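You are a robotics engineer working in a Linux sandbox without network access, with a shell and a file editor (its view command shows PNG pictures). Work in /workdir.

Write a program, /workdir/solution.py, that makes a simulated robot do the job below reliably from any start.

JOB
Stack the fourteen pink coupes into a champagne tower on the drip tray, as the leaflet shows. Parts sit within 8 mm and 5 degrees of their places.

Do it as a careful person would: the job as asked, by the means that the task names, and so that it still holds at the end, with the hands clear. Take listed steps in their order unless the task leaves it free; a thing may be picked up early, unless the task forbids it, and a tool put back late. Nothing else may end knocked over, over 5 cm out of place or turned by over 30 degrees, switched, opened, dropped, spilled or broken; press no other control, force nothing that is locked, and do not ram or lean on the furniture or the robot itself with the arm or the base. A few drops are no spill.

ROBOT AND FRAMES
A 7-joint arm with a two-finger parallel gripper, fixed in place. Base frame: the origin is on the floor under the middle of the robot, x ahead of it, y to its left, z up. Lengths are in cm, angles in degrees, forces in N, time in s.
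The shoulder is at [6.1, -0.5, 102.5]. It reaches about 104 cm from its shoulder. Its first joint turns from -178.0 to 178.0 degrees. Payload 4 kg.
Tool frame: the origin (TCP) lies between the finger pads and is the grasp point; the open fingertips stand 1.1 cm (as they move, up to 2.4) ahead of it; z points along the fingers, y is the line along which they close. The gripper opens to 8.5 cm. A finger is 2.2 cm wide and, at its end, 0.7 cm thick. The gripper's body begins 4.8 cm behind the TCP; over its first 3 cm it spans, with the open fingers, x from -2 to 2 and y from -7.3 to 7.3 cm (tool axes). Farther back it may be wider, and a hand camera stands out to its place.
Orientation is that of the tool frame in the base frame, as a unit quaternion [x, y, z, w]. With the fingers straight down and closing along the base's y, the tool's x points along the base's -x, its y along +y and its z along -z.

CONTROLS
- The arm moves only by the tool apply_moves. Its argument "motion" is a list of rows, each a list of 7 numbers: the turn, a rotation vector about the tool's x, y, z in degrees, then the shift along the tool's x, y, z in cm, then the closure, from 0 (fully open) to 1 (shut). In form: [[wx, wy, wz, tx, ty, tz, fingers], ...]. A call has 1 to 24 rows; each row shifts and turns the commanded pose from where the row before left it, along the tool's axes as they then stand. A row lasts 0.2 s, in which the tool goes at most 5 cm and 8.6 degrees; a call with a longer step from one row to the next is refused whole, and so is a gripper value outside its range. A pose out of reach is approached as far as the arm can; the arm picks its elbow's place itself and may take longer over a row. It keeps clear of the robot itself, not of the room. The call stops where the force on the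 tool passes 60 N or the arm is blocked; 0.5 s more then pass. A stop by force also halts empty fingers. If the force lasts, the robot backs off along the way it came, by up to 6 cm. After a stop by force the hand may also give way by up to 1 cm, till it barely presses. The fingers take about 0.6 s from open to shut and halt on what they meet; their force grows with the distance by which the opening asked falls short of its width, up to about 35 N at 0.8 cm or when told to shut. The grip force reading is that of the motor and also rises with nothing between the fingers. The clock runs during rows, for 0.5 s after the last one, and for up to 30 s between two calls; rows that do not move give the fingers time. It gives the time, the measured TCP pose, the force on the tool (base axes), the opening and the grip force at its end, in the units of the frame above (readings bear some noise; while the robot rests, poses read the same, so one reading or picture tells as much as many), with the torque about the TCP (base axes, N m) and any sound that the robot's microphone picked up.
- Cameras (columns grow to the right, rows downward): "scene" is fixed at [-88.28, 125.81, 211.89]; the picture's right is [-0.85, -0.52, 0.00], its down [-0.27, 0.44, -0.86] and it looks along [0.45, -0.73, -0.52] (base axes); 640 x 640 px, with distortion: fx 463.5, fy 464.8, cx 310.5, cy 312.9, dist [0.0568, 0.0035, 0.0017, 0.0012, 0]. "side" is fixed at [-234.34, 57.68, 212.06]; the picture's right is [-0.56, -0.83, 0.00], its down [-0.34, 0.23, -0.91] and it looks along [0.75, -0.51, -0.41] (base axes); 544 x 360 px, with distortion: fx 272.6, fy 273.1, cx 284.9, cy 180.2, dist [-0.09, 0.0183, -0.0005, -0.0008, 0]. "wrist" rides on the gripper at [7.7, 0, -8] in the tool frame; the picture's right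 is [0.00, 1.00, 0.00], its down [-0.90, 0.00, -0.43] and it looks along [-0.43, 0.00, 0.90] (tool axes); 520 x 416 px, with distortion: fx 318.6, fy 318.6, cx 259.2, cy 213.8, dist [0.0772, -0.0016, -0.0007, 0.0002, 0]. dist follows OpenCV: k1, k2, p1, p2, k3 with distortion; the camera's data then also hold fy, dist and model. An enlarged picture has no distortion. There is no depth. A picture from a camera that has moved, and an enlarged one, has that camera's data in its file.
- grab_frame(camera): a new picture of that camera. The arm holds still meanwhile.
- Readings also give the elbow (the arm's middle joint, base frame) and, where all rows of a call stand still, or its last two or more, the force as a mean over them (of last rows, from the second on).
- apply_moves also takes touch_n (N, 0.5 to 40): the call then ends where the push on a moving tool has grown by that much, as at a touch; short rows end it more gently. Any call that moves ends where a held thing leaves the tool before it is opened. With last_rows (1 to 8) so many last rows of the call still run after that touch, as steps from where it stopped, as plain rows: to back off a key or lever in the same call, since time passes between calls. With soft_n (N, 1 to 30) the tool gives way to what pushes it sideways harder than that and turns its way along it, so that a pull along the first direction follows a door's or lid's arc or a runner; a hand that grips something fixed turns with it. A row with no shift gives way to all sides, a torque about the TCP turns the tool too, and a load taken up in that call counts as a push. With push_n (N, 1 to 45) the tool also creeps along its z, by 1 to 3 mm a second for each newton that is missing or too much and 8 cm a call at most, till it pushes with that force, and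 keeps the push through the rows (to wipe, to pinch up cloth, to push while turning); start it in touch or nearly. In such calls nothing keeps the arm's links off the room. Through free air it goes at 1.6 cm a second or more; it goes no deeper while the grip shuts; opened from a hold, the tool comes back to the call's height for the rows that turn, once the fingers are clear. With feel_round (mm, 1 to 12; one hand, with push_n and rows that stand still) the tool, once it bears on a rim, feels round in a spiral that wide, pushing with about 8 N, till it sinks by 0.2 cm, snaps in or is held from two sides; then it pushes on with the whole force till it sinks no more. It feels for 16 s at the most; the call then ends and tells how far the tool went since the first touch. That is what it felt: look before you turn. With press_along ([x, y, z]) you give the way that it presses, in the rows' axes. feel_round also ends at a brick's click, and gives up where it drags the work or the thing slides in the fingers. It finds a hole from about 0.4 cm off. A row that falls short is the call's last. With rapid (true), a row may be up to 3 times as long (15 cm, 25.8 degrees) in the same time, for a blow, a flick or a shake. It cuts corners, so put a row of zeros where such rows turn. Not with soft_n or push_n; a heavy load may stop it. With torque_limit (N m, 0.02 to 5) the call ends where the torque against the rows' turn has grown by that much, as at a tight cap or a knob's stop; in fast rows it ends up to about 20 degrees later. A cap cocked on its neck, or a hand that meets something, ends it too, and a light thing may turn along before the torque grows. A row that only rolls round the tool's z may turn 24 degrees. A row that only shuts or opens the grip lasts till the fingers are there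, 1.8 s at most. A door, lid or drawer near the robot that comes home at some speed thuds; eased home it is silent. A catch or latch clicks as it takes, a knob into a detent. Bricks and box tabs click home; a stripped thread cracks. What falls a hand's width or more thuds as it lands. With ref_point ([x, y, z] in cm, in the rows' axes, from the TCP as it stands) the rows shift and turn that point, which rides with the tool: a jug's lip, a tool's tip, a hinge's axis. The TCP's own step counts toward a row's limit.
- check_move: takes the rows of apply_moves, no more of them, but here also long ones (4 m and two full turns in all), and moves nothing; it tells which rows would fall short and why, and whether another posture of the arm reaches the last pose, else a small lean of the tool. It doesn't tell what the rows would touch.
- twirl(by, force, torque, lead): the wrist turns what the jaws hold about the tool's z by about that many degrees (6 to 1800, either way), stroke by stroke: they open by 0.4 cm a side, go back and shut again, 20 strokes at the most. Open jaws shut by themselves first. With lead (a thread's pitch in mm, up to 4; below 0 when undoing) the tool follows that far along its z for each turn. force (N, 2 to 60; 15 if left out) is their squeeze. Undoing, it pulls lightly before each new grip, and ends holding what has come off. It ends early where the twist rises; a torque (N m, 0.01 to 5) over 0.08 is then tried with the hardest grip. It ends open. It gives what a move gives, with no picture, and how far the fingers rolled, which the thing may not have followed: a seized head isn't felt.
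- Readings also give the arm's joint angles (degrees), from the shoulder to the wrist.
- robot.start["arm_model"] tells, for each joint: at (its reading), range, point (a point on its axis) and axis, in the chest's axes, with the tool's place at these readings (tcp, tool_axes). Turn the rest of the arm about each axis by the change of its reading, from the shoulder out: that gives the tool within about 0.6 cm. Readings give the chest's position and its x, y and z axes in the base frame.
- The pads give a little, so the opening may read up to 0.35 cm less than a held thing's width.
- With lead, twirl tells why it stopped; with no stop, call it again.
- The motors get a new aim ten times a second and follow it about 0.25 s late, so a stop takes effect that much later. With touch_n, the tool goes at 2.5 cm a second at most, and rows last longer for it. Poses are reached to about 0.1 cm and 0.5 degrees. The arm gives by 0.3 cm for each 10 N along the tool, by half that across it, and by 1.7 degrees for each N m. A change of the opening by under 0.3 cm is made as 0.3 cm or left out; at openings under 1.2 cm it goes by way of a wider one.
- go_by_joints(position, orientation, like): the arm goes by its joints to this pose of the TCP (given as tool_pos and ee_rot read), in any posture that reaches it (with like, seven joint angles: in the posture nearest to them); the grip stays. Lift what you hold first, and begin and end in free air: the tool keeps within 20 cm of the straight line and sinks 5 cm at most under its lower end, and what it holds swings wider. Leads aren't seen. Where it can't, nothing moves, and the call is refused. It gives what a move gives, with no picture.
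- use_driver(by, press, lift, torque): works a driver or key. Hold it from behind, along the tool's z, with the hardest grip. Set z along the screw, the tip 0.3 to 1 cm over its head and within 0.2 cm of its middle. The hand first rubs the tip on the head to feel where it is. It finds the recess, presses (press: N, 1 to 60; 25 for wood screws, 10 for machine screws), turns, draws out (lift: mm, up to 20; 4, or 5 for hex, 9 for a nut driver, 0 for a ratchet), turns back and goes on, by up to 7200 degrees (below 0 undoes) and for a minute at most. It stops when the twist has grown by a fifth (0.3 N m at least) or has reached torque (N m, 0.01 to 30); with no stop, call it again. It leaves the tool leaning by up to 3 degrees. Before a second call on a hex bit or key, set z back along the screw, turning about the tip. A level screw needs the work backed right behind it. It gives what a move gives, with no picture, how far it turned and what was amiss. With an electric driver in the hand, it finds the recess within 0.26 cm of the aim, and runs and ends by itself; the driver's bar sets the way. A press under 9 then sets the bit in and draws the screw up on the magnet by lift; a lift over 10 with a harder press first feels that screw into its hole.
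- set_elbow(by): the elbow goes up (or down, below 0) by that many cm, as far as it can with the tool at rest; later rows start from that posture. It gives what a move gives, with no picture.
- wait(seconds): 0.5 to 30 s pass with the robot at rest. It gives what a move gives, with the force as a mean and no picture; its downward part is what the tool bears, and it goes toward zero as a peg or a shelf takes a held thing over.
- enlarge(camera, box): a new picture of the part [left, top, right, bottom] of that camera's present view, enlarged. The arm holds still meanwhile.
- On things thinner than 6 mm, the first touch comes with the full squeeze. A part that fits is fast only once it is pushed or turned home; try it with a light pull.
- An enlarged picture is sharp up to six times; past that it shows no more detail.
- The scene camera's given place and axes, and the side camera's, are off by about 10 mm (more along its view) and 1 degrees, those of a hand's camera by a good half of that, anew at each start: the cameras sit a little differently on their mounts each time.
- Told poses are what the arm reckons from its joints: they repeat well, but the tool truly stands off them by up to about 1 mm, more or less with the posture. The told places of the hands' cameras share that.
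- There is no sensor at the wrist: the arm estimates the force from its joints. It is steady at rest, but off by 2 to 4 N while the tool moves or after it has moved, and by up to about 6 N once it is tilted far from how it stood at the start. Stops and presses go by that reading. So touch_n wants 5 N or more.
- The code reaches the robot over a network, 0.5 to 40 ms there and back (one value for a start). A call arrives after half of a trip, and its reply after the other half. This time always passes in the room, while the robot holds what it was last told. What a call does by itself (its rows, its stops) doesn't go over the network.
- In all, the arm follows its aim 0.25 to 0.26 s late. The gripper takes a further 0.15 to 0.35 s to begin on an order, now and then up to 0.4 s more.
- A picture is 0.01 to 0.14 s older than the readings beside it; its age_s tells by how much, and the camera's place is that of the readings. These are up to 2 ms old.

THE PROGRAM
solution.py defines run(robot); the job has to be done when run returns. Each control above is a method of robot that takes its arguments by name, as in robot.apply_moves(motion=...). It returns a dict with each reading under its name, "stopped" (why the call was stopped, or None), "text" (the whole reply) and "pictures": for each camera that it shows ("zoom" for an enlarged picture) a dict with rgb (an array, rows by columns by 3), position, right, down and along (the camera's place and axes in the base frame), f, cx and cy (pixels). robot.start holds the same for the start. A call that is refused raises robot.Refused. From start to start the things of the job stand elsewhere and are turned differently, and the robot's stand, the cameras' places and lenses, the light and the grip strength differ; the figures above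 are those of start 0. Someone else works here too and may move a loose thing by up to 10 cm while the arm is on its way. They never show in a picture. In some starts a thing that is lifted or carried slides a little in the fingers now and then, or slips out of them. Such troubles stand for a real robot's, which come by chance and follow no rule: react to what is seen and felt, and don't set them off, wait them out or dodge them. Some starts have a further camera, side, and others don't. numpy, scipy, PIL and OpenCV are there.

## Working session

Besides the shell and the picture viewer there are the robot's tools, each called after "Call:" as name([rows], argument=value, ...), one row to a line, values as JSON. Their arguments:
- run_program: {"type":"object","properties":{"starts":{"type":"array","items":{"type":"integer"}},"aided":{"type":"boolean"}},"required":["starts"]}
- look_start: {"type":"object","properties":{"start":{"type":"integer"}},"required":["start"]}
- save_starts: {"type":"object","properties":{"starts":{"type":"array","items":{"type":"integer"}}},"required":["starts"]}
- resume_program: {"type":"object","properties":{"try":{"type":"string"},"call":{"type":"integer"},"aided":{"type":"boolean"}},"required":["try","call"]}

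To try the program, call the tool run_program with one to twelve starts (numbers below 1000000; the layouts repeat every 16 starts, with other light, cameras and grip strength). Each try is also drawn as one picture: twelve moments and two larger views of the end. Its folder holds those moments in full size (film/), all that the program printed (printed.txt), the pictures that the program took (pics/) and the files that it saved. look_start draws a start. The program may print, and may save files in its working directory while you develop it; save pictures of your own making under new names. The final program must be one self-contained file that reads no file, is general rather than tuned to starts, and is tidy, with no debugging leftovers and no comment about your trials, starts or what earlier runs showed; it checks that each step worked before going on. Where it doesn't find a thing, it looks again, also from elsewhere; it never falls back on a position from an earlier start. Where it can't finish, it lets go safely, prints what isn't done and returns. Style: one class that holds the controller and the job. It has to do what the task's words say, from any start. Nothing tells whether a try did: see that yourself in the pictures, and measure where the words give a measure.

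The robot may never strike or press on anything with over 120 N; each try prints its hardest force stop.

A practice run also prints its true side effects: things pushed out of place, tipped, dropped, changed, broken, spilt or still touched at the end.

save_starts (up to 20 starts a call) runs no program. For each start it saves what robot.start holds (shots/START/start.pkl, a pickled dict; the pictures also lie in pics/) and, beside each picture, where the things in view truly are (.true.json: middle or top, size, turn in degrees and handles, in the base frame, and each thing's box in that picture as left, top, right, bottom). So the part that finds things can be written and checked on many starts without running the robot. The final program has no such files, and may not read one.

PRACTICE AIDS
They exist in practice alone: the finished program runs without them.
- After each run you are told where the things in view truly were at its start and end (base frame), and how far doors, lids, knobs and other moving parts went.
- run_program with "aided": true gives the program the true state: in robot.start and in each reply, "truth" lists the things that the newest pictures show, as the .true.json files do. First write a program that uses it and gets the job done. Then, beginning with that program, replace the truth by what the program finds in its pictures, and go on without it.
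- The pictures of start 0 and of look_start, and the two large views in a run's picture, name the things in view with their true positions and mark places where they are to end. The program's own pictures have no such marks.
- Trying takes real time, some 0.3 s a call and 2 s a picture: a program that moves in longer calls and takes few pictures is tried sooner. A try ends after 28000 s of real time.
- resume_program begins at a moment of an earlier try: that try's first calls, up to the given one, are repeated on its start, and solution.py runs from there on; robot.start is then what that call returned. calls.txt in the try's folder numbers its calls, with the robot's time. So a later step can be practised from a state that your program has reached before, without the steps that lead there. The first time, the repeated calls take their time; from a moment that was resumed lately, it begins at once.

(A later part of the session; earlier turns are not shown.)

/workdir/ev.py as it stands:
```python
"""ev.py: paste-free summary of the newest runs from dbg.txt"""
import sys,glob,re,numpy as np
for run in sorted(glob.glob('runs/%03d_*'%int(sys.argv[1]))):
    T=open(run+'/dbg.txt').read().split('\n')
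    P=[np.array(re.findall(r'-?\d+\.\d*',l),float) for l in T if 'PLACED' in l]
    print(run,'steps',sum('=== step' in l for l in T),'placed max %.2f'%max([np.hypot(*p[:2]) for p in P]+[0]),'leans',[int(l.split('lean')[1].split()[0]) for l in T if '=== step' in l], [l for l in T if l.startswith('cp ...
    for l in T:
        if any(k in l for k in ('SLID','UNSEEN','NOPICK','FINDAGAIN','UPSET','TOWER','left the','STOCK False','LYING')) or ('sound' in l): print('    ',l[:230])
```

```bash
cd /workdir && python3 ev.py 22 | cut -c1-200; for s in 35 38; do grep -v '^      #' runs/022_start$s/dbg.txt | cut -c1-150 | tail -n +4; done
```

```text
runs/022_start34 steps 6 placed max 16.02 leans [42, 50, 58, 42, 34, 26] []
runs/022_start35 steps 6 placed max 13.79 leans [42, 50, 58, 42, 34, 26] []
runs/022_start38 steps 6 placed max 14.86 leans [42, 50, 58, 42, 34, 26] []
runs/022_start41 steps 6 placed max 17.56 leans [42, 50, 58, 42, 34, 26] []
     FINDAGAIN [81.18 21.17 83.94]
     NOPICK [85.31 18.28 83.94]
STOCK True 13 14 [[60.5, -10.6, 83.9], [84.5, -9.5, 83.9], [72.3, 2.8, 83.9], [68.7, 26.7, 83.9], [62.8, 10.2, 83.9], [81.6, 12.6, 83.9], [54.2, 0.7, 
=== step [84.45 -9.46 83.9 ] -> [44.63 32.67 84.4 ] slot 0 lean 42 axis [0. 0. 1.] [0. 0. 1.] roll 0.00 turns [0, 0]
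   HELD [0.02 0.15 0.11] tilt [0.48 0.18] rim [84.48 -9.56 98.06] share 0.55/0.66 foot 0.90
   HELD [-0.02  0.21  0.03] tilt [ 0.24 -0.12] rim [44.59 32.61 98.19] share 0.49/0.66 foot 0.93
   HELD [0.01 0.22 0.07] tilt [1.21 0.11] rim [44.8  32.75 84.41] share 0.46/0.66 foot 0.98
   PLACED 0 [0.14 0.02 0.  ]
=== step [43.37 67.7  83.9 ] -> [50.52 26.68 84.4 ] slot 1 lean 50 axis [0. 0. 1.] [0. 0. 1.] roll 0.00 turns [0, 80]
   HELD [0.03 0.12 0.14] tilt [0.24 0.21] rim [43.46 67.77 98.11] share 0.69/0.69 foot 1.00
   HELD [-0.    0.08  0.06] tilt [0.12 0.01] rim [50.48 26.57 98.12] share 0.69/0.70 foot 0.92
   HELD [-0.01  0.04  0.05] tilt [ 0.26 -0.03] rim [50.55 26.69 84.36] share 0.70/0.70 foot 0.71
   PLACED 1 [ 0.04 -0.02  0.  ]
=== step [81.63 12.55 83.9 ] -> [56.41 20.68 84.4 ] slot 2 lean 58 axis [0. 0. 1.] [0. 0. 1.] roll 0.00 turns [0, 100]
   HELD [0.04 0.17 0.13] tilt [0.26 0.25] rim [81.69 12.43 98.06] share 0.61/0.71 foot 0.79
   HELD [-0.07  0.08  0.01] tilt [0.01 0.41] rim [56.4  20.48 98.16] share 0.62/0.71 foot 0.78
   HELD [-0.09  0.09 -0.03] tilt [-0.59 -0.02] rim [56.38 20.71 84.32] share 0.57/0.70 foot 0.73
   PLACED 2 [ 0.02 -0.03  0.  ]
=== step [52.57 50.57 83.9 ] -> [38.64 26.78 84.4 ] slot 3 lean 42 axis [0. 0. 1.] [0. 0. 1.] roll 0.00 turns [0, 35]
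   HELD [0.01 0.18 0.09] tilt [0.22 0.05] rim [52.67 50.51 98.17] share 0.54/0.66 foot 0.97
   HELD [-0.04  0.16  0.03] tilt [0.29 0.14] rim [38.67 26.67 98.2 ] share 0.54/0.66 foot 0.95
   HELD [-0.04  0.14  0.03] tilt [-0.28 -0.01] rim [38.77 26.76 84.42] share 0.54/0.66 foot 0.94
   PLACED 3 [ 0.17 -0.03  0.  ]
=== step [68.74 26.72 83.9 ] -> [68.74 26.72 83.9 ] slot 2 lean 34 axis [0. 0. 1.] [0. 0. 1.] roll 0.00 turns [0, 0]
   HELD [0.02 0.15 0.03] tilt [ 0.48 -0.47] rim [68.77 26.6  98.18] share 0.51/0.62 foot 0.93
   HELD [ 0.05  0.13 -0.  ] tilt [0.28 0.05] rim [68.74 26.74 98.16] share 0.49/0.62 foot 0.92
   HELD [ 0.06  0.13 -0.01] tilt [0.25 0.05] rim [68.85 26.71 83.92] share 0.51/0.62 foot 0.93
   PLACED 2 [12.42  6.   -0.5 ]
=== step [68.83 26.68 83.9 ] -> [68.74 26.72 83.9 ] slot 2 lean 26 axis [0. 0. 1.] [0. 0. 1.] roll 0.00 turns [0, 0]
   HELD [ 0.15  0.19 -0.09] tilt [ 0.67 -1.03] rim [68.96 26.54 98.36] share 0.44/0.61 foot 0.97
   HELD [ 0.13  0.19 -0.09] tilt [0.36 0.04] rim [68.79 26.75 98.22] share 0.44/0.61 foot 0.96
   HELD [ 0.18  0.18 -0.31] tilt [ 1.59 -3.48] rim [68.71 26.72 84.19] share 0.48/0.60 foot 0.98
   HELD [ 0.19  0.21 -0.32] tilt [ 1.67 -3.61] rim [68.69 26.69 85.66] share 0.46/0.60 foot 0.99
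   HELD [ 0.18  0.23 -0.28] tilt [ 0.3  -0.04] rim [68.78 26.69 83.96] share 0.49/0.60 foot 0.95
   PLACED 2 [12.31  6.03 -0.5 ]
STOCK True 13 14 [[61.7, -10.1, 83.9], [67.6, 11.7, 83.9], [57.7, 4.4, 83.9], [52.2, 17.5, 83.9], [77.2, 21.1, 83.9], [62.2, 28.8, 83.9], [19.4, 50.5,
=== step [29.15 81.99 83.92] -> [37.55 47.62 84.42] slot 0 lean 42 axis [0. 0. 1.] [0. 0. 1.] roll 0.00 turns [0, 0]
   HELD [ 0.06 -0.1   0.04] tilt [-0.01  0.26] rim [29.08 82.16 98.18] share 0.65/0.65 foot 1.00
   HELD [ 0.07 -0.09  0.06] tilt [0.  0.3] rim [37.47 47.61 98.3 ] share 0.65/0.65 foot 0.94
   HELD [ 0.07 -0.08  0.02] tilt [-0.03  0.06] rim [37.55 47.69 84.38] share 0.65/0.65 foot 0.99
   PLACED 0 [-0.03  0.01  0.  ]
=== step [77.2  21.08 83.92] -> [43.17 41.38 84.42] slot 1 lean 50 axis [0. 0. 1.] [0. 0. 1.] roll -0.00 turns [0, 60]
   HELD [0.02 0.02 0.07] tilt [0.34 0.08] rim [77.34 21.09 98.21] share 0.67/0.67 foot 0.93
   HELD [ 0.04 -0.07  0.12] tilt [-0.03  0.02] rim [43.07 41.47 98.3 ] share 0.67/0.67 foot 0.93
   HELD [ 0.04 -0.07  0.09] tilt [-0.31 -0.16] rim [43.25 41.49 84.33] share 0.67/0.67 foot 0.96
   PLACED 1 [0.16 0.14 0.  ]
=== step [ 3.22 67.38 83.92] -> [48.8  35.15 84.42] slot 2 lean 58 axis [0. 0. 1.] [0. 0. 1.] roll 0.00 turns [-5, 65]
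   HELD [-0.02 -0.03  0.05] tilt [-0.28  0.09] rim [ 3.16 67.52 98.16] share 0.70/0.70 foot 0.78
   HELD [-0.   -0.03  0.13] tilt [-0.21 -0.08] rim [48.75 35.21 98.13] share 0.69/0.69 foot 0.76
   HELD [-0.02 -0.03  0.08] tilt [-0.33  0.41] rim [48.7  35.16 84.31] share 0.69/0.69 foot 0.67
   PLACED 2 [-0.06 -0.02  0.  ]
=== step [29.58 62.87 83.92] -> [31.31 41.99 84.42] slot 3 lean 42 axis [0. 0. 1.] [0. 0. 1.] roll 0.00 turns [0, 0]
   HELD [ 0.07 -0.11  0.06] tilt [-0.06  0.22] rim [29.61 63.08 98.21] share 0.66/0.66 foot 0.95
   HELD [ 0.09 -0.07  0.07] tilt [0.06 0.14] rim [31.31 42.   98.15] share 0.65/0.65 foot 0.95
   HELD [ 0.1  -0.07  0.05] tilt [-0.51  0.33] rim [31.3  42.12 84.42] share 0.65/0.65 foot 0.98
   PLACED 3 [0.01 0.07 0.  ]
=== step [62.2  28.76 83.92] -> [62.2  28.76 83.92] slot 2 lean 34 axis [0. 0. 1.] [0. 0. 1.] roll 0.00 turns [0, 0]
   HELD [ 0.09 -0.02 -0.04] tilt [ 0.22 -0.32] rim [62.28 28.84 98.36] share 0.48/0.61 foot 0.99
   HELD [ 0.1   0.   -0.08] tilt [-0.05 -0.06] rim [62.15 28.71 98.28] share 0.48/0.61 foot 0.99
   HELD [ 0.15 -0.01 -0.15] tilt [-0.11  0.2 ] rim [62.17 28.73 84.11] share 0.45/0.60 foot 0.82
   PLACED 2 [13.4  -6.42 -0.5 ]
=== step [62.2  28.73 83.92] -> [62.2  28.76 83.92] slot 2 lean 26 axis [0. 0. 1.] [0. 0. 1.] roll 0.00 turns [0, 0]
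   HELD [ 0.1  -0.1  -0.19] tilt [ 0.2  -0.25] rim [62.17 28.8  98.43] share 0.44/0.59 foot 0.93
   HELD [ 0.1  -0.1  -0.17] tilt [ 0.17 -0.3 ] rim [62.26 28.73 98.15] share 0.44/0.59 foot 0.93
   HELD [ 0.12 -0.08 -0.2 ] tilt [-0.  -0.1] rim [62.22 28.68 84.13] share 0.44/0.59 foot 0.81
   PLACED 2 [13.34 -6.37 -0.5 ]
```

```bash
cd /workdir && cat mk.sh && wc -l src/* && ls && ./mk.sh dev && wc -l solution.py
```

```text
#!/bin/sh
# mk.sh [dev|final] [extra]
cd /workdir
cat src/a_head.py src/b_vis.py src/c_job.py > core.py
if [ "$1" = final ]; then cp core.py solution.py; else cat core.py src/dev.py $2 > solution.py; fi
python3 -c "import ast;ast.parse(open('solution.py').read())"
  104 src/a_head.py
  194 src/b_vis.py
  715 src/c_job.py
   64 src/dev.py
   20 src/extra.py
 1097 total
aided.py
b1.py
b2.py
b3.py
b4.py
b5.py
base.py
core.py
data.py
ev.py
held.pkl
ih.py
keep
kin.py
mk.sh
mounts.pkl
off.py
ov.py
ov_scene.png
ov_wrist.png
pics
res.py
runs
sheet.py
shots
show.py
solution.py
src
start0
t1.py
t10.py
t11.py
t12.py
t13.py
t14.py
t2.py
t3.py
t4.py
t5.py
t6.py
t7.py
t8.py
t9.py
v.png
vis.py
1077 solution.py
```

```bash
cd /workdir && cat src/a_head.py src/b_vis.py
```

```text
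"""Stacks fourteen coupes into a 9-4-1 champagne tower on the drip tray.

The wrist camera finds the gold rims of the coupes and the gold rings of the tray. Each coupe is
taken from above by the outside of its bowl, measured again in the hand and set down by touch.
One that has fallen over is stood up again. A coupe's place is the middle of its rim, and its axis
points from the foot to the rim. Lengths are in cm, angles in degrees.
"""
from contextlib import suppress
from itertools import product
from types import SimpleNamespace

import cv2
import numpy as np
from scipy.ndimage import maximum_filter
from scipy.optimize import least_squares
from scipy.spatial.transform import Rotation

UP = np.array([0.0, 0.0, 1.0])

# The coupes, the tray and the leaflet.
COUNT = 14
HEIGHT = 9.8
BOWL = 4.0              # outer radius of the bowl
FOOT = 3.22             # radius of the foot
RIM_LINE = 3.9          # radius of the gold line on the rim
LYING = 85.5            # tilt of a coupe that lies on its side
RING = 3.39             # radius of the gold rings on the tray
PITCH = 8.4             # from ring to ring
TRAY_HALF = 14.5
TRAY_FLOOR, RING_TOP, TRAY_EDGE, LEAFLET_TOP = 0.5, 0.58, 1.6, 26.5    # over the table
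GRID = np.array([[row, column] for row in (1, 0, -1) for column in (1, 0, -1)])
# The leaflet's order: back row, middle row, front row, second tier, top. In pitches and tiers.
SLOTS = np.vstack([np.c_[GRID, np.zeros(9)],
                   [[row, column, 1] for row in (0.5, -0.5) for column in (0.5, -0.5)], [[0, 0, 2]]])
SEATED = 0.4            # a coupe that stands farther from its slot is set again
SEATED_BELOW = 0.62     # the same for one that bears others
PATIENCE = 8            # setbacks in a row after which the job is given up

# The robot.
UPPER_ARM, FOREARM, HAND = 42.0, 31.4, 31.0
STRETCH = (28.0, 71.5)  # usable distances from the shoulder to the wrist's middle
WRIST_BEND, WRIST_TURN = 112, 140
CAMERA = np.array([7.7, 0.0, -8.0])
OPEN, SHUT_ON_BOWL = 0.0, 0.24
BOWL_WIDTHS = (7.1, 8.3)    # openings that tell of a bowl between the fingers
# Angles between the fingers and a coupe's axis: those with which it can be stood on the table,
# and those with which a lying one can only be laid elsewhere.
LEANS = (0, 10, 18, 26, 34, 42, 50, 58, 66)
LYING_LEANS = (85, -85, 70, 100, -100, -70, 115, -55)
# Points on the outside of the open hand and its camera, in the tool's frame.
HULL = np.array([[x * half, side * y, z]
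                 for half, y, z in ((1.1, 4.3, 1.25), (1.1, 5.0, 1.25), (1.1, 5.15, 0), (1.1, 5.6, -1),
                                    (1.1, 6.1, -2), (1.4, 7.0, -3.2), (2.0, 5.0, -2.85), (2.0, 7.3, -4.5),
                                    (2.0, 3.0, -4.8), (2.0, 6.5, -8), (3.8, 3.0, -8), (4.5, 3.0, -14),
                                    (4.0, 4.0, -19), (4.0, 4.0, -25), (5.0, 6.0, -31))
                 for x in (-1, 0, 1) for side in (-1, 1)]
                + [[x, y, -6.5] for x in (6, 10) for y in (-4, 0, 4)])


def rotation(vector):
    return Rotation.from_rotvec(vector).as_matrix()


def turn_of(matrix):
    return Rotation.from_matrix(matrix).as_rotvec()


def unit(vectors):
    return vectors / np.linalg.norm(vectors, axis=-1, keepdims=True)


def swing(a, b):
    """The least rotation that takes one unit vector to another."""
    return Rotation.from_quat(np.r_[np.cross(a, b), 1 + a @ b]).as_matrix()


def heading(degrees):
    return np.array([np.cos(np.radians(degrees)), np.sin(np.radians(degrees)), 0.0])


def tilted(yaw, tilt):
    """The unit vector that leans from upright towards yaw."""
    return np.sin(np.radians(tilt)) * heading(yaw) + np.cos(np.radians(tilt)) * UP


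def bearing(vector):
    return np.degrees(np.arctan2(vector[1], vector[0]))


def wrapped(degrees, period=360):
    return (degrees + period / 2) % period - period / 2


def apart(a, b):
    """Level distance between places."""
    return np.linalg.norm((np.asarray(a) - b)[..., :2], axis=-1)


def attitude(yaw, lean):
    """Tool axes: fingers down and leaning towards yaw, which is also the camera's side."""
    x, z = tilted(yaw, 90 - lean), tilted(yaw, 180 - lean)
    return np.array([x, np.cross(z, x), z]).T


def make_view(picture, mount):
    rgb = picture["rgb"].astype(np.float32)
    view = SimpleNamespace(
        told_place=np.array(picture["position"], float),
        told_axes=Rotation.from_matrix(np.array([picture[k] for k in ("right", "down", "along")]).T).as_matrix(),
        focal=np.array([picture["f"], picture.get("fy", picture["f"])]),
        middle=np.array([picture["cx"], picture["cy"]]),
        dist=np.array(picture.get("dist", np.zeros(5)), float),
        size=np.array(rgb.shape[1::-1]), rgb=rgb,
        gold=rgb @ np.float32([0, 1.25, -1]),
        pink=cv2.GaussianBlur(rgb @ np.float32([1, -1.5, 0.5]), (0, 0), 0.8))
    return mounted(view, mount)


def mounted(view, mount):
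    view.place = view.told_place + view.told_axes @ mount[:3]
    view.axes = view.told_axes @ rotation(mount[3:])
    return view


def project(view, points):
    local = (points - view.place) @ view.axes
    depth = np.maximum(local[..., 2], 1e-3)
    x, y = np.clip(local[..., 0] / depth, -2, 2), np.clip(local[..., 1] / depth, -2, 2)
    k1, k2, p1, p2, k3 = view.dist
    r2 = x * x + y * y
    gain = np.maximum(1 + r2 * (k1 + r2 * (k2 + r2 * k3)), 0.7)
    u = x * gain + 2 * p1 * x * y + p2 * (r2 + 2 * x * x)
    v = y * gain + 2 * p2 * x * y + p1 * (r2 + 2 * y * y)
    return np.stack([u, v], -1) * view.focal + view.middle


def inside(view, pixels, margin=2):
    return np.all((pixels >= margin) & (pixels <= view.size - 1 - margin), axis=-1)


def sample(image, pixels):
    pixels = pixels.astype(np.float32)
    return cv2.remap(image, pixels[..., 0], pixels[..., 1], cv2.INTER_LINEAR, borderMode=cv2.BORDER_REPLICATE)


def spokes(axis, count):
    """Unit vectors all round an axis (or round each of many)."""
    side = unit(np.cross(axis, [0.53, 0.85, 0.02]) + 1e-9)
    angle = np.arange(count)[:, None] * 2 * np.pi / count
    return np.cos(angle) * side[..., None, :] + np.sin(angle) * np.cross(axis, side)[..., None, :]


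def ridges(image, sigma, level):
    """How line-like each pixel is (0..1), times the cosine and sine of twice its normal's angle."""
    smooth = cv2.GaussianBlur(image, (0, 0), sigma)
    xx, yy, xy = (cv2.Sobel(smooth, cv2.CV_32F, *order, ksize=3) * sigma ** 2 / 4 for order in ((2, 0), (0, 2), (1, 1)))
    spread = np.hypot(xx - yy, 2 * xy) + 1e-6
    strength = np.minimum(spread, (spread - xx - yy) / 2)
    weight = np.clip(strength / level - 0.3, 0, 1)
    return weight * (yy - xx) / spread, -2 * weight * xy / spread


def level_circles(view, z, radius, least=0.4, step=0.12):
    """Gold circles of that radius in the level plane z: rows of x, y, z, score, best first."""
    half = 0.5 * view.size / view.focal
    corners = np.array([[a * half[0], b * half[1], 1] for a in (-1, 1) for b in (-1, 1)]) @ view.axes.T
    drop = view.place[2] - z
    if drop < 3:
        return np.zeros((0, 4))
    spots = view.place[:2] + corners[:, :2] * drop / np.maximum(-corners[:, 2:], 0.2)
    span = min(1.5 * drop + 4, 48)
    low = np.maximum(spots.min(0), view.place[:2] - span) - 2
    high = np.minimum(spots.max(0), view.place[:2] + span) + 2
    xs, ys = np.meshgrid(np.arange(low[0], high[0], step), np.arange(low[1], high[1], step))
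    pixels = project(view, np.stack([xs, ys, np.full_like(xs, z)], -1))
    seen = inside(view, pixels, 4).astype(np.float32)
    flat = sample(cv2.GaussianBlur(view.gold, (0, 0), max(0.5, 0.4 * step * view.focal[0] / drop)), pixels)
    cos2, sin2 = ridges(flat, 1.4, 4.0)
    n = int(radius / step) + 3
    dx, dy = np.meshgrid(np.arange(-n, n + 1), np.arange(-n, n + 1))
    band = np.exp(-0.5 * ((np.hypot(dx, dy) - radius / step) / 0.6) ** 2)
    band, angle = band / band.sum(), 2 * np.arctan2(dy, dx)
    score = sum(cv2.filter2D(part * seen, -1, (band * wave).astype(np.float32), borderType=cv2.BORDER_CONSTANT)
                for part, wave in ((cos2, np.cos(angle)), (sin2, np.sin(angle))))
    rows, cols = np.nonzero((score >= least) & (score == maximum_filter(score, int(4 / step))))
    found = np.c_[xs[rows, cols], ys[rows, cols], np.full(len(rows), z), score[rows, cols]]
    return found[np.argsort(-found[:, 3])]


def trace(view, centre, axis, radius, reach, count=96):
    """Where the gold line lies beside a supposed circle: pixels, normals, and which of them hold."""
    out = spokes(axis, count)
    pixels = project(view, centre + radius * out)
    along = np.roll(pixels, -1, 0) - np.roll(pixels, 1, 0)
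    pace = np.linalg.norm(along, axis=1) / 2 + 1e-6
    along = along / (2 * pace[:, None])
    normal = along[:, ::-1] * [1, -1]
    width = np.abs(np.sum((project(view, centre + (radius + 0.26) * out) - pixels) * normal, 1))
    grain = np.maximum(width, 2.6) / 6
    n = int(np.ceil(6 * reach))
    ticks = np.arange(-n - 7, n + 8)
    line = pixels[:, None] + normal[:, None] * (grain[:, None] * ticks)[..., None]
    profile = np.mean([sample(view.gold, line + (along * pace[:, None] * s)[:, None]) for s in (-0.33, 0, 0.33)], 0)
    profile = cv2.GaussianBlur(profile, (5, 1), 1.2)
    peak, left, right = profile[:, 6:-6], profile[:, :-12], profile[:, 12:]
    response = peak - (left + right) / 2
    merit = (response - 0.3 * np.abs(left - right))[:, 1:-1] * (1 - 0.4 * (np.arange(-n, n + 1) / n) ** 2)
    rows, best = np.arange(count), merit.argmax(1) + 1
    best = np.clip(best + np.argmax([response[rows, best + k] for k in (-1, 0, 1)], 0) - 1, 1, 2 * n + 1)
    a, b, c = (response[rows, best + k] for k in (-1, 0, 1))
    offset = (best - n - 1 + np.clip(0.5 * (a - c) / np.minimum(a - 2 * b + c, -1e-6), -1, 1)) * grain
    seen = inside(view, line[:, n + 1]) & inside(view, line[:, n + 13])
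    return pixels + normal * offset[:, None], normal, seen & (merit.max(1) > 7), seen, 6 * grain


def fit_circle(view, centre, axis, radius, free, reaches=(2.0, 1.0, 0.7)):
    """Fits a circle to the gold line. free: how loosely x, y, z, two tilts and the radius are known."""
    free = np.array(free, float)
    side = spokes(axis, 4)[:2]
    def circle(x):
        x = x * free
        return centre + x[:3], unit(axis + x[3:5] @ side), radius + x[5]
    x = np.zeros(6)
    for reach in reaches:
        target, normal, good, seen, width = trace(view, *circle(x), reach)
        def misses(x):
            c, a, r = circle(x)
            return np.sum((project(view, c + r * spokes(a, len(target))) - target) * normal, 1) / width
        for scale in np.geomspace(0.4 * reach, 0.12, 4):
            miss = misses(x)
            slope = np.array([misses(x + 1e-3 * e) - miss for e in np.eye(6)]).T / 1e-3
            weight = good / (1 + (miss / scale) ** 2) ** 2 / 0.12 ** 2
            x = x - np.linalg.solve(slope.T * weight @ slope + np.eye(6), slope.T * weight @ miss + x)
    hit = good & (np.abs(misses(x)) < 0.25)
    c, a, r = circle(x)
    return SimpleNamespace(centre=c, axis=a, radius=r, share=hit.mean(), seen=seen.mean(), hit=hit, target=target)


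def circle_scores(view, centres, axes, radius, sigma):
    """For many supposed circles, how much of each runs along a gold line in the picture."""
    cos2, sin2 = ridges(view.gold, sigma, 6.0)
    scores = []
    for first in range(0, len(centres), 8000):
        part = slice(first, first + 8000)
        pixels = project(view, centres[part, None] + radius * spokes(axes[part], 48))
        along = np.roll(pixels, -1, 1) - np.roll(pixels, 1, 1)
        angle, seen = 2 * np.arctan2(along[..., 0], -along[..., 1]), inside(view, pixels)
        match = sample(cos2, pixels) * np.cos(angle) + sample(sin2, pixels) * np.sin(angle)
        scores.append(np.sum(match * seen, 1) / np.maximum(seen.sum(1), 24))
    return np.concatenate(scores)


def fit_foot(view, centre, axis, span, bias=0.0):
    """The coupe's axis, within span of the given one, whose foot best fits a pink disc; and that fit (0..1)."""
    ticks = np.linspace(-span, span, 25)
    tilts = np.stack(np.meshgrid(ticks, ticks), -1).reshape(-1, 2)
    axes = unit(axis + tilts @ spokes(axis, 4)[:2])
    feet, out = (centre - (HEIGHT - 0.1) * axes)[:, None], spokes(axes, 64)
    within, beyond = (sample(view.pink, project(view, feet + (FOOT + edge) * out)) for edge in (-0.08, 0.08))
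    scores = np.tanh((within - beyond) / 3).mean(1)
    best = np.argmax(scores - bias * np.minimum(np.linalg.norm(tilts, axis=1) / 0.05, 1))
    return axes[best], scores[best]


def fit_coupe(view, centre, axis):
    """Fits a coupe that is about there. The rim gives its place; only a clearly seen foot changes its tilt."""
    shifting = (0.4, 0.4, 0.5, 0, 0, 0)
    fit = fit_circle(view, centre, axis, RIM_LINE, shifting)
    for span, bias in ((0.14, 0.2), (0.03, 0), (0.015, 0)):
        axis, foot = fit_foot(view, fit.centre, fit.axis, span, bias)
        if foot < 0.5:
            break
        fit = fit_circle(view, fit.centre, axis, RIM_LINE, shifting)
    return SimpleNamespace(centre=fit.centre, axis=fit.axis, rim=fit.share / max(fit.seen, 0.4), foot=foot)


def search_rim(views, centres, axes, swinging=True):
    """Of many supposed rims, the one that best fits all pictures once the likeliest are varied; and its score."""
    noise = np.random.default_rng(0)
    for sigma, spread in ((2.5, 0.25), (2.0, 0.15), (1.5, 0.08), (1.5, 0)):
        scores = np.mean([circle_scores(view, centres, axes, RIM_LINE, sigma) for view in views], 0)
        best = np.repeat(np.argsort(-scores)[:150], 30)
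        centres = noise.normal(centres[best], spread)
        axes = unit(noise.normal(axes[best], swinging * spread / BOWL))
    return centres[0], axes[0], scores.max()


def covered(view, coupes):
    """Which pixels the coupes (pairs of place and axis) cover, with a margin."""
    mask = np.zeros(view.pink.shape, np.uint8)
    for rim, axis in coupes:
        for part in (((0, 4.6), (2.6, 3.8), (4.6, 1.2)), ((4, 1), (HEIGHT, 1)), ((HEIGHT - 1, 1), (HEIGHT, 3.8))):
            points = np.vstack([rim - down * axis + radius * spokes(axis, 16) for down, radius in part])
            if np.all((points - view.place) @ view.axes[:, 2] > 1):
                cv2.fillConvexPoly(mask, cv2.convexHull(project(view, points).astype(np.int32)), 1)
    return mask
```

```bash
cd /workdir && sed -n 1,370p src/c_job.py
```

```text
class ChampagneTower:
    """The controller and the job."""

    class Upset(Exception):
        """Things are not as they were thought to be: clear the hand and take stock again."""

    def __init__(self, robot):
        self.robot = robot
        model = robot.start["arm_model"]
        self.shoulder = np.array(robot.start["chest position"]) + [*model["point"][0][:2], model["point"][1][2]]
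        self.closure = OPEN
        self.mount = np.zeros(6)    # correction of the wrist camera's told place and axes
        self.table = None           # height of the table top
        self.tray = None            # x, y, and the bearing from its front to its back
        self.coupes = []            # all that stand upright, on the table or in the tower
        self.fallen = []            # place and axis of those that don't
        self.spots = []             # where coupes have stood on the table
        self.misses = []            # where coupes were sought and not gripped
        self.held = None            # middle and axis of the held rim, in the tool's frame
        self.step = None            # the step for which it was picked up
        self.note(robot.start, True)

    # ---- Moving

    def note(self, reply, halted):
        """Takes in the readings and keeps track of the commanded pose, from which rows count."""
        self.reading = reply
        self.place = np.array(reply["tool_pos"], float)
        self.axes = Rotation.from_quat(reply["ee_rot"]).as_matrix()
        if not halted:
            slack, twist = self.place - self.aim[0], turn_of(self.axes @ self.aim[1].T)
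            halted = np.linalg.norm(slack) > 0.4 or np.linalg.norm(twist) > np.radians(1.5)
        self.aim = (self.place, self.axes) if halted else (self.aim[0] + 0.35 * slack,
                                                           rotation(0.35 * twist) @ self.aim[1])

    def send(self, poses, touch=None):
        """Goes through the poses, a row each, and comes to rest. Tells whether a touch ended it."""
        poses = poses + poses[-1:]
        options = {"touch_n": touch} if touch else {}
        for first in range(0, len(poses), 24):
            rows = []
            for place, axes in poses[first:first + 24]:
                turn, shift = turn_of(self.aim[1].T @ axes), self.aim[1].T @ (place - self.aim[0])
                rows.append([*np.degrees(turn).tolist(), *shift.tolist(), self.closure])
                self.aim = place, axes
            reply = self.robot.apply_moves(motion=rows, **options)
            self.note(reply, bool(reply["stopped"]))
            if self.held and ("left the tool" in (reply["stopped"] or "") or reply["grip_width"] < BOWL_WIDTHS[0]):
                self.held = None
                raise self.Upset("a coupe slipped out of the fingers")
            if reply["stopped"] and touch:
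                return True
            if np.linalg.norm(self.place - place) > 1 or np.linalg.norm(turn_of(self.axes.T @ axes)) > 0.06:
                raise self.Upset("the arm fell short of a pose")
        return False

    def leg(self, start, end, pace):
        """Poses from start to end. They swing round the base, and the wrist turns the way it has room."""
        def polar(place, axes):
            azimuth, yaw = self.azimuth(place), bearing(axes[:, 1]) + 90
            return (np.array([azimuth, apart(place, self.shoulder), place[2], wrapped(yaw - azimuth)]),
                    rotation(-np.radians(yaw) * UP) @ axes)
        (a, tilt), (b, last_tilt) = polar(*start), polar(*end)
        change, nod = b - a, turn_of(tilt.T @ last_tilt)
        length = np.linalg.norm([np.radians(change[0]) * max(a[1], b[1]), change[1], change[2]])
        angle = np.hypot(change[0] + change[3], np.degrees(np.linalg.norm(nod)))
        count = int(max(np.ceil(length / pace), np.ceil(angle / min(7, 2.2 * pace + 1)), 1))
        steps = np.r_[0.35, 0.7, np.ones(count - 2), 0.7, 0.35] if count > 2 else np.ones(count)
        poses = []
        for share in np.cumsum(steps) / steps.sum():
            azimuth, radius, z, yaw = a + share * change
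            poses.append((np.r_[self.shoulder[:2], z] + radius * heading(azimuth),
                          rotation(np.radians(azimuth + yaw) * UP) @ tilt @ rotation(share * nod)))
        return poses

    def move(self, place, axes=None, pace=2.0, touch=None):
        return self.send(self.leg(self.aim, (place, self.aim[1] if axes is None else axes), pace), touch)

    def fly(self, place, axes):
        """Goes there over the top of everything, and crosses on the near side of the leaflet."""
        level = self.top() + 6 if self.held is None else self.carry_level() - (axes @ self.held[0])[2]
        stops = [self.aim, (place, axes)]
        if apart(place, self.aim[0]) > 3:
            ends = [(np.r_[p[:2], max(p[2], level)], r) for p, r in stops]
            inner = [(p - max(apart(p, self.shoulder) - 66, 0) * heading(self.azimuth(p)), r) for p, r in ends]
            crossing = inner if apart(place, self.aim[0]) > 15 else []
            stops = [stops[0], ends[0], *crossing, ends[1], stops[1]]
        poses = []
        for stop in stops[1:]:
            last = poses[-1] if poses else self.aim
            if np.linalg.norm(stop[0] - last[0]) > 0.5 or stop is stops[-1]:
                poses += self.leg(last, stop, 4.0 if self.held is None else 2.8)
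        self.send(poses)

    def fingers(self, closure):
        self.closure = closure
        self.note(self.robot.apply_moves(motion=[[0, 0, 0, 0, 0, 0, closure]]), False)

    def wait(self, seconds):
        self.note(self.robot.wait(seconds=seconds), False)

    def ready(self):
        """Lifts the empty hand and takes up a posture with the elbow up and the wrist in mid-range."""
        level = self.shoulder[2] + 12
        while self.place[2] < level - 3:
            before = self.place[2]
            way = UP - (apart(self.place, self.shoulder) > 55 and self.place[2] > self.top() + 3) * heading(
                self.azimuth(self.place))
            self.note(self.robot.apply_moves(motion=[[0, 0, 0, *(self.axes.T @ way * 2).tolist(), self.closure]] * 3), True)
            if self.place[2] < before + 1:
                break
        azimuth = float(np.clip(self.azimuth(self.place), -45, 60))
        place = np.r_[self.shoulder[:2], level] + 45 * heading(azimuth)
        self.note(self.robot.go_by_joints(position=place.tolist(), like=[azimuth, 3, 0, 95, 0, 57, 0],
                                          orientation=Rotation.from_matrix(attitude(azimuth, 25)).as_quat().tolist()),
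                  True)

    def untwist(self):
        """Goes back to the ready posture if the shoulder's joints have wound up against each other."""
        joints = self.reading["joint angles"]
        if abs(joints[2]) > 65 or abs(joints[0] - self.azimuth(self.place - HAND * self.axes[:, 2])) > 50:
            self.ready()

    # ---- Where things are

    def azimuth(self, place):
        return bearing(place - self.shoulder)

    def reaches(self, place, axes):
        """Whether the arm, with its elbow up, is long enough for that pose and its wrist bends far enough."""
        wrist = place - HAND * axes[:, 2] - self.shoulder
        span = np.linalg.norm(wrist)
        if not STRETCH[0] < span < STRETCH[1]:
            return False
        sag = np.arccos((FOREARM ** 2 + span ** 2 - UPPER_ARM ** 2) / (2 * FOREARM * span))
        forearm = tilted(bearing(wrist), np.degrees(np.arccos(wrist[2] / span) + sag))
        return forearm @ axes[:, 2] > np.cos(np.radians(WRIST_BEND))

    def top(self):
        """Height of the highest rim, or of the highest that there could be."""
        if self.table is None:
            return self.shoulder[2] - 10
        return max([self.table + TRAY_FLOOR + HEIGHT] + [coupe[2] for coupe in self.coupes])

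    def carry_level(self):
        """Height of a carried rim: the foot clears all rims, even if it slides down in the fingers."""
        return self.top() + HEIGHT + 4

    def on_tray(self, pitches, z):
        back = heading(self.tray[2])
        return np.r_[self.tray[:2], 0] + PITCH * (pitches[:, :1] * back + pitches[:, 1:2] * np.cross(UP, back)) + np.outer(z, UP)

    def rings(self):
        return self.on_tray(GRID, np.full(9, self.table + RING_TOP))

    def slots(self):
        return self.on_tray(SLOTS, self.table + TRAY_FLOOR + HEIGHT * (SLOTS[:, 2] + 1))

    def off_tray(self, places):
        """How far places lie outside the tray's edge."""
        back = heading(self.tray[2])
        return np.abs((places - np.r_[self.tray[:2], 0]) @ np.array([back, np.cross(UP, back)]).T).max(-1) - TRAY_HALF

    def loose(self):
        return [coupe for coupe in self.coupes if self.off_tray(coupe) > 0]

    def without(self, coupe):
        return [other for other in self.coupes if other is not coupe]

    def obstacles(self, coupe=None):
        """All but that coupe as the tops of bowl-wide columns; a fallen one makes two."""
        return self.without(coupe) + [rim - down * axis + radius * UP for rim, axis in self.fallen if rim is not coupe
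                                      for down, radius in ((1, BOWL), (HEIGHT - 2, FOOT))]

    def borne_by(self, coupe):
        return [other for other in self.coupes if 2 < other[2] - coupe[2] < HEIGHT + 2 and apart(other, coupe) < BOWL + FOOT]

    # ---- Seeing

    def look(self):
        return make_view(self.robot.grab_frame(camera="wrist")["pictures"]["wrist"], self.mount)

    def look_from(self, place, axes):
        """A picture from that pose, or from as near to it as the arm gets."""
        self.untwist()
        with suppress(self.Upset):
            self.fly(place, axes)
        return self.look()

    def look_at(self, point, distance, turn=0, lean=25):
        """A picture with the point a little above its middle, clear of the fingers."""
        axes = attitude(self.azimuth(point) + turn, lean)
        place = point - axes @ (CAMERA + distance * unit(np.array([-0.33, 0, 0.94])))
        place[2] = max(place[2], self.top() + 6, self.table + LEAFLET_TOP + 3)
        for _ in range(40):
            if not self.reaches(place, axes):
                place += np.sign(50 - np.linalg.norm(place - HAND * axes[:, 2] - self.shoulder)) * heading(self.azimuth(point))
        return self.look_from(place, axes)

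    def sweep(self, stands):
        """Pictures straight down from (azimuth, radius) over the table."""
        return [self.look_from(self.shoulder + radius * heading(azimuth) + 10 * UP,
                               attitude(azimuth, 25 + 0.4 * (radius - 51))) for azimuth, radius in stands]

    @staticmethod
    def circles(view, z, radius, least=0.6):
        """Fits of the gold circles that a picture shows at about that height."""
        fits = [fit_circle(view, guess[:3], UP, radius, (1, 1, 0, 0, 0, 0.2))
                for guess in level_circles(view, z, radius, 0.75 * least)]
        return [fit for fit in fits if fit.share >= least and abs(fit.radius / radius - 1) < 0.06]

    def sightings(self, views, z, radius):
        """The circles of several pictures, grouped by place: lists of (view, fit)."""
        groups = []
        for view in views:
            for fit in self.circles(view, z, radius):
                group = next((g for g in groups if apart(g[0][1].centre, fit.centre) < 3), None)
                if group is None:
                    groups.append([(view, fit)])
                else:
                    group.append((view, fit))
        return groups

    @staticmethod
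    def middle_of(group):
        weights = [fit.share ** 4 / np.sum((view.place - fit.centre) ** 2) for view, fit in group]
        return np.average([fit.centre for _, fit in group], axis=0, weights=weights)

    def find_table(self, views):
        """The table's height, from the size at which the rims appear."""
        def merit(z):
            return sum(np.sum(level_circles(view, z, RIM_LINE, 0.5, 0.16)[:, 3]) for view in views[::2])
        z = max(self.shoulder[2] - np.arange(8, 30, 2.0), key=merit)
        heights = [view.place[2] - (view.place[2] - z) * RIM_LINE / fit.radius
                   for view in views for fit in self.circles(view, z, RIM_LINE)]
        if len(heights) >= 3:
            self.table = np.median(heights) - HEIGHT

    def find_tray(self, views):
        """Finds the three by three rings. Tells whether it did."""
        rings = np.array([self.middle_of(g) for g in self.sightings(views, self.table + RING_TOP, RING)])
        best = 6, None
        for middle in rings:
            for other in rings[np.abs(apart(rings, middle) - PITCH) < 1]:
                back = unit(other - middle)
                pitches = (rings - middle) @ np.array([back, np.cross(UP, back)]).T / PITCH
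                match = np.linalg.norm(pitches[:, None] - GRID, axis=2).min(1) < 0.2
                if match.sum() > best[0]:
                    best = match.sum(), (np.round(pitches[match]) @ [1, 1j], rings[match, :2] @ [1, 1j])
        if best[1] is None:
            return False
        grid, seen = best[1]
        turn, middle = np.linalg.lstsq(np.c_[grid, np.ones(len(grid))], seen, rcond=None)[0]
        facing = self.azimuth(np.array([middle.real, middle.imag, 0])) if self.tray is None else self.tray[2]
        self.tray = np.array([middle.real, middle.imag, facing + wrapped(np.degrees(np.angle(turn)) - facing, 90)])
        return True

    def calibrate(self, views):
        """Solves for the camera's mount, the table's height and the tray, so that all pictures agree."""
        rims = [g for g in self.sightings(views, self.table + HEIGHT, RIM_LINE) if len(g) > 1]
        marks = [(9 + i, view, fit) for i, group in enumerate(rims) for view, fit in group]
        for view in views:
            for fit in self.circles(view, self.table + RING_TOP, RING):
                misses = apart(self.rings(), fit.centre)
                if misses.min() < 2.5:
                    marks.append((misses.argmin(), view, fit))
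        rays = [unit((fit.centre - view.place) @ view.axes) for _, view, fit in marks]

        def misses(x):
            self.mount, self.table, self.tray = x[:6].copy(), x[6], x[7:10].copy()
            points = np.vstack([self.rings(), np.c_[x[10:].reshape(-1, 2), np.full(len(rims), self.table + HEIGHT)]])
            for view in views:
                mounted(view, self.mount)
            seen = np.array([(points[i] - view.place) @ view.axes for i, view, _ in marks])
            return np.r_[320 * (unit(seen) - rays)[:, :2].ravel(), 0.3 * x[:3], 20 * x[3:6]]
        start = np.r_[self.mount, self.table, self.tray, np.ravel([self.middle_of(g)[:2] for g in rims])]
        misses(least_squares(misses, start, loss="soft_l1", f_scale=0.5).x)

    def shows(self, view, centre, radius):
        """The fit of a circle that is expected there, or None."""
        if not inside(view, project(view, centre), 0):
            return None
        fit = fit_circle(view, centre, UP, radius, (0.5, 0.5, 0, 0, 0, 0.04))
        return fit if fit.share > 0.45 else None

    def rim_near(self, view, centre):
        """The middle of the clearly seen rim at or near that place, or None."""
        fit = self.shows(view, centre, RIM_LINE)
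        fits = [fit] if fit and fit.share > 0.65 else self.circles(view, centre[2], RIM_LINE)
        return next((fit.centre for fit in fits if apart(fit.centre, centre) < 3), None)

    def tray_stays(self, view):
        """Whether the rings or the tower's rims show where they were."""
        marks = [(ring, RING) for ring in self.rings()] + [(c, RIM_LINE) for c in self.coupes if self.off_tray(c) < 0]
        fits = [(self.shows(view, *mark), mark[0]) for mark in marks]
        misses = [apart(fit.centre, centre) for fit, centre in fits if fit]
        return len(misses) >= 2 and np.median(misses) < 0.35

    def take_stock(self):
        """Looks over the whole table: finds the tray and all coupes."""
        self.ready()
        views = self.sweep([(a, 62) for a in (-50, -20, 10, 40, 70)] + [(a, 40) for a in (80, 40, 0, -40)])
        further = [[(-80, 62)] + [(a, 34) for a in (-65, -20, 20, 60, 105)] + [(105, 62)],
                   [(a, 52) for a in (140, 90, 55, 25, -5, -35, -65, -110)]]
        while not self.read_table(views) and further:
            views += self.sweep(further.pop(0))

    def read_table(self, views):
        """Reads the pictures and takes closer ones of the tray. Tells whether all is accounted for."""
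        if self.table is None:
            self.find_table(views)
        if self.tray is None:
            if self.table is None or not self.find_tray(views):
                return False
            middle = self.rings()[4]
            views += [self.look_at(middle, 34, turn, lean) for turn, lean in ((-100, 0), (0, 0), (100, 0), (60, 30))]
            self.calibrate(views)
            self.calibrate(views)
        elif not any(self.tray_stays(view) for view in views):
            views.append(self.look_at(self.rings()[4], 42))
            self.find_tray(views)
        loose = [c for c in map(self.middle_of, self.sightings(views, self.table + HEIGHT, RIM_LINE)) if self.off_tray(c) > 0]
        self.spots += [coupe.copy() for coupe in loose]
        self.coupes = loose + [coupe for coupe in self.coupes if self.off_tray(coupe) <= 0]
        if len(self.coupes) != COUNT or len(loose) < COUNT:
            self.read_tower()
        self.fallen = []
        for stray in self.strays(views)[:COUNT - len(self.coupes) + 2]:
            if len(self.coupes) + len(self.fallen) < COUNT and all(apart(rim - 3 * axis, stray) > 7 for rim, axis in self.fallen):
                self.find_fallen(stray)
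        return len(self.coupes) + len(self.fallen) >= COUNT

    def read_tower(self):
        """Measures all coupes on the tray afresh. One that is hidden under those it bears counts as it was."""
        slots, before = self.slots(), self.coupes
        self.coupes = self.loose() + [slots[-1]]
        views = [self.look_at(slots[-1] - 14 * UP, 36, turn) for turn in (-80, 0, 80)]
        self.coupes = self.loose()
        for z in np.unique(slots[:, 2])[::-1]:
            self.coupes += [c for c in map(self.middle_of, self.sightings(views, z, RIM_LINE)) if self.off_tray(c) < 0]
            for slot in slots[slots[:, 2] == z]:
                if self.borne_by(slot) and np.linalg.norm(self.coupes - slot, axis=1).min() > BOWL:
                    self.coupes.append(next((c for c in before if np.linalg.norm(c - slot) < 1), slot))

    def strays(self, views):
        """Where the pictures, beside the fingers, show pink that no standing coupe accounts for; the likeliest first."""
        xs, ys = np.meshgrid(np.arange(-40.0, 100), np.arange(-100.0, 100))
        points = self.shoulder * [1, 1, 0] + np.stack([xs, ys, np.full_like(xs, self.table + BOWL - 0.5)], -1)
        pink, count = np.zeros_like(xs), np.full_like(xs, 0.3)
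        for view in views:
            pixels = project(view, points)
            free = inside(view, pixels) & (sample(covered(view, [(c, UP) for c in self.coupes]), pixels) == 0)
            free &= (pixels[..., 1] < 0.68 * view.size[1]) | (np.abs(pixels[..., 0] / view.size[0] - 0.5) < 0.2)
            pink += free * np.clip(sample(view.pink, pixels) / 12 - 0.6, 0, 1)
            count += free
        merit = cv2.GaussianBlur(pink / count, (0, 0), 2) * (np.hypot(xs, ys) < 95)
        peaks = (merit > 0.25) & (merit == maximum_filter(merit, 13))
        return points[peaks][np.argsort(-merit[peaks])]

    def find_fallen(self, near):
        """Looks from three sides for a coupe that lies, leans or was overlooked near that place, and notes it."""
        stands = (-100, 0), (0, 42 if apart(near, self.shoulder) > 58 else 0), (100, 0)
        views = [self.look_at(near, 36, *stand) for stand in stands]
        draw, count = np.random.default_rng(0), 160000
        yaw = draw.uniform(0, 2 * np.pi, count)
        tilt = np.radians(np.where(draw.random(count) < 0.75, draw.normal(LYING, 6, count), draw.uniform(8, 80, count)))
        height = np.maximum(HEIGHT * np.cos(tilt) + FOOT * np.sin(tilt), BOWL) + draw.exponential(0.4, count)
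        axes = np.c_[np.sin(tilt) * np.cos(yaw), np.sin(tilt) * np.sin(yaw), np.cos(tilt)]
        centres = np.c_[draw.normal((near + 2 * axes)[:, :2], 2.2), self.table + height]
        known = np.array(self.coupes + [rim for rim, _ in self.fallen] + [self.shoulder])
```

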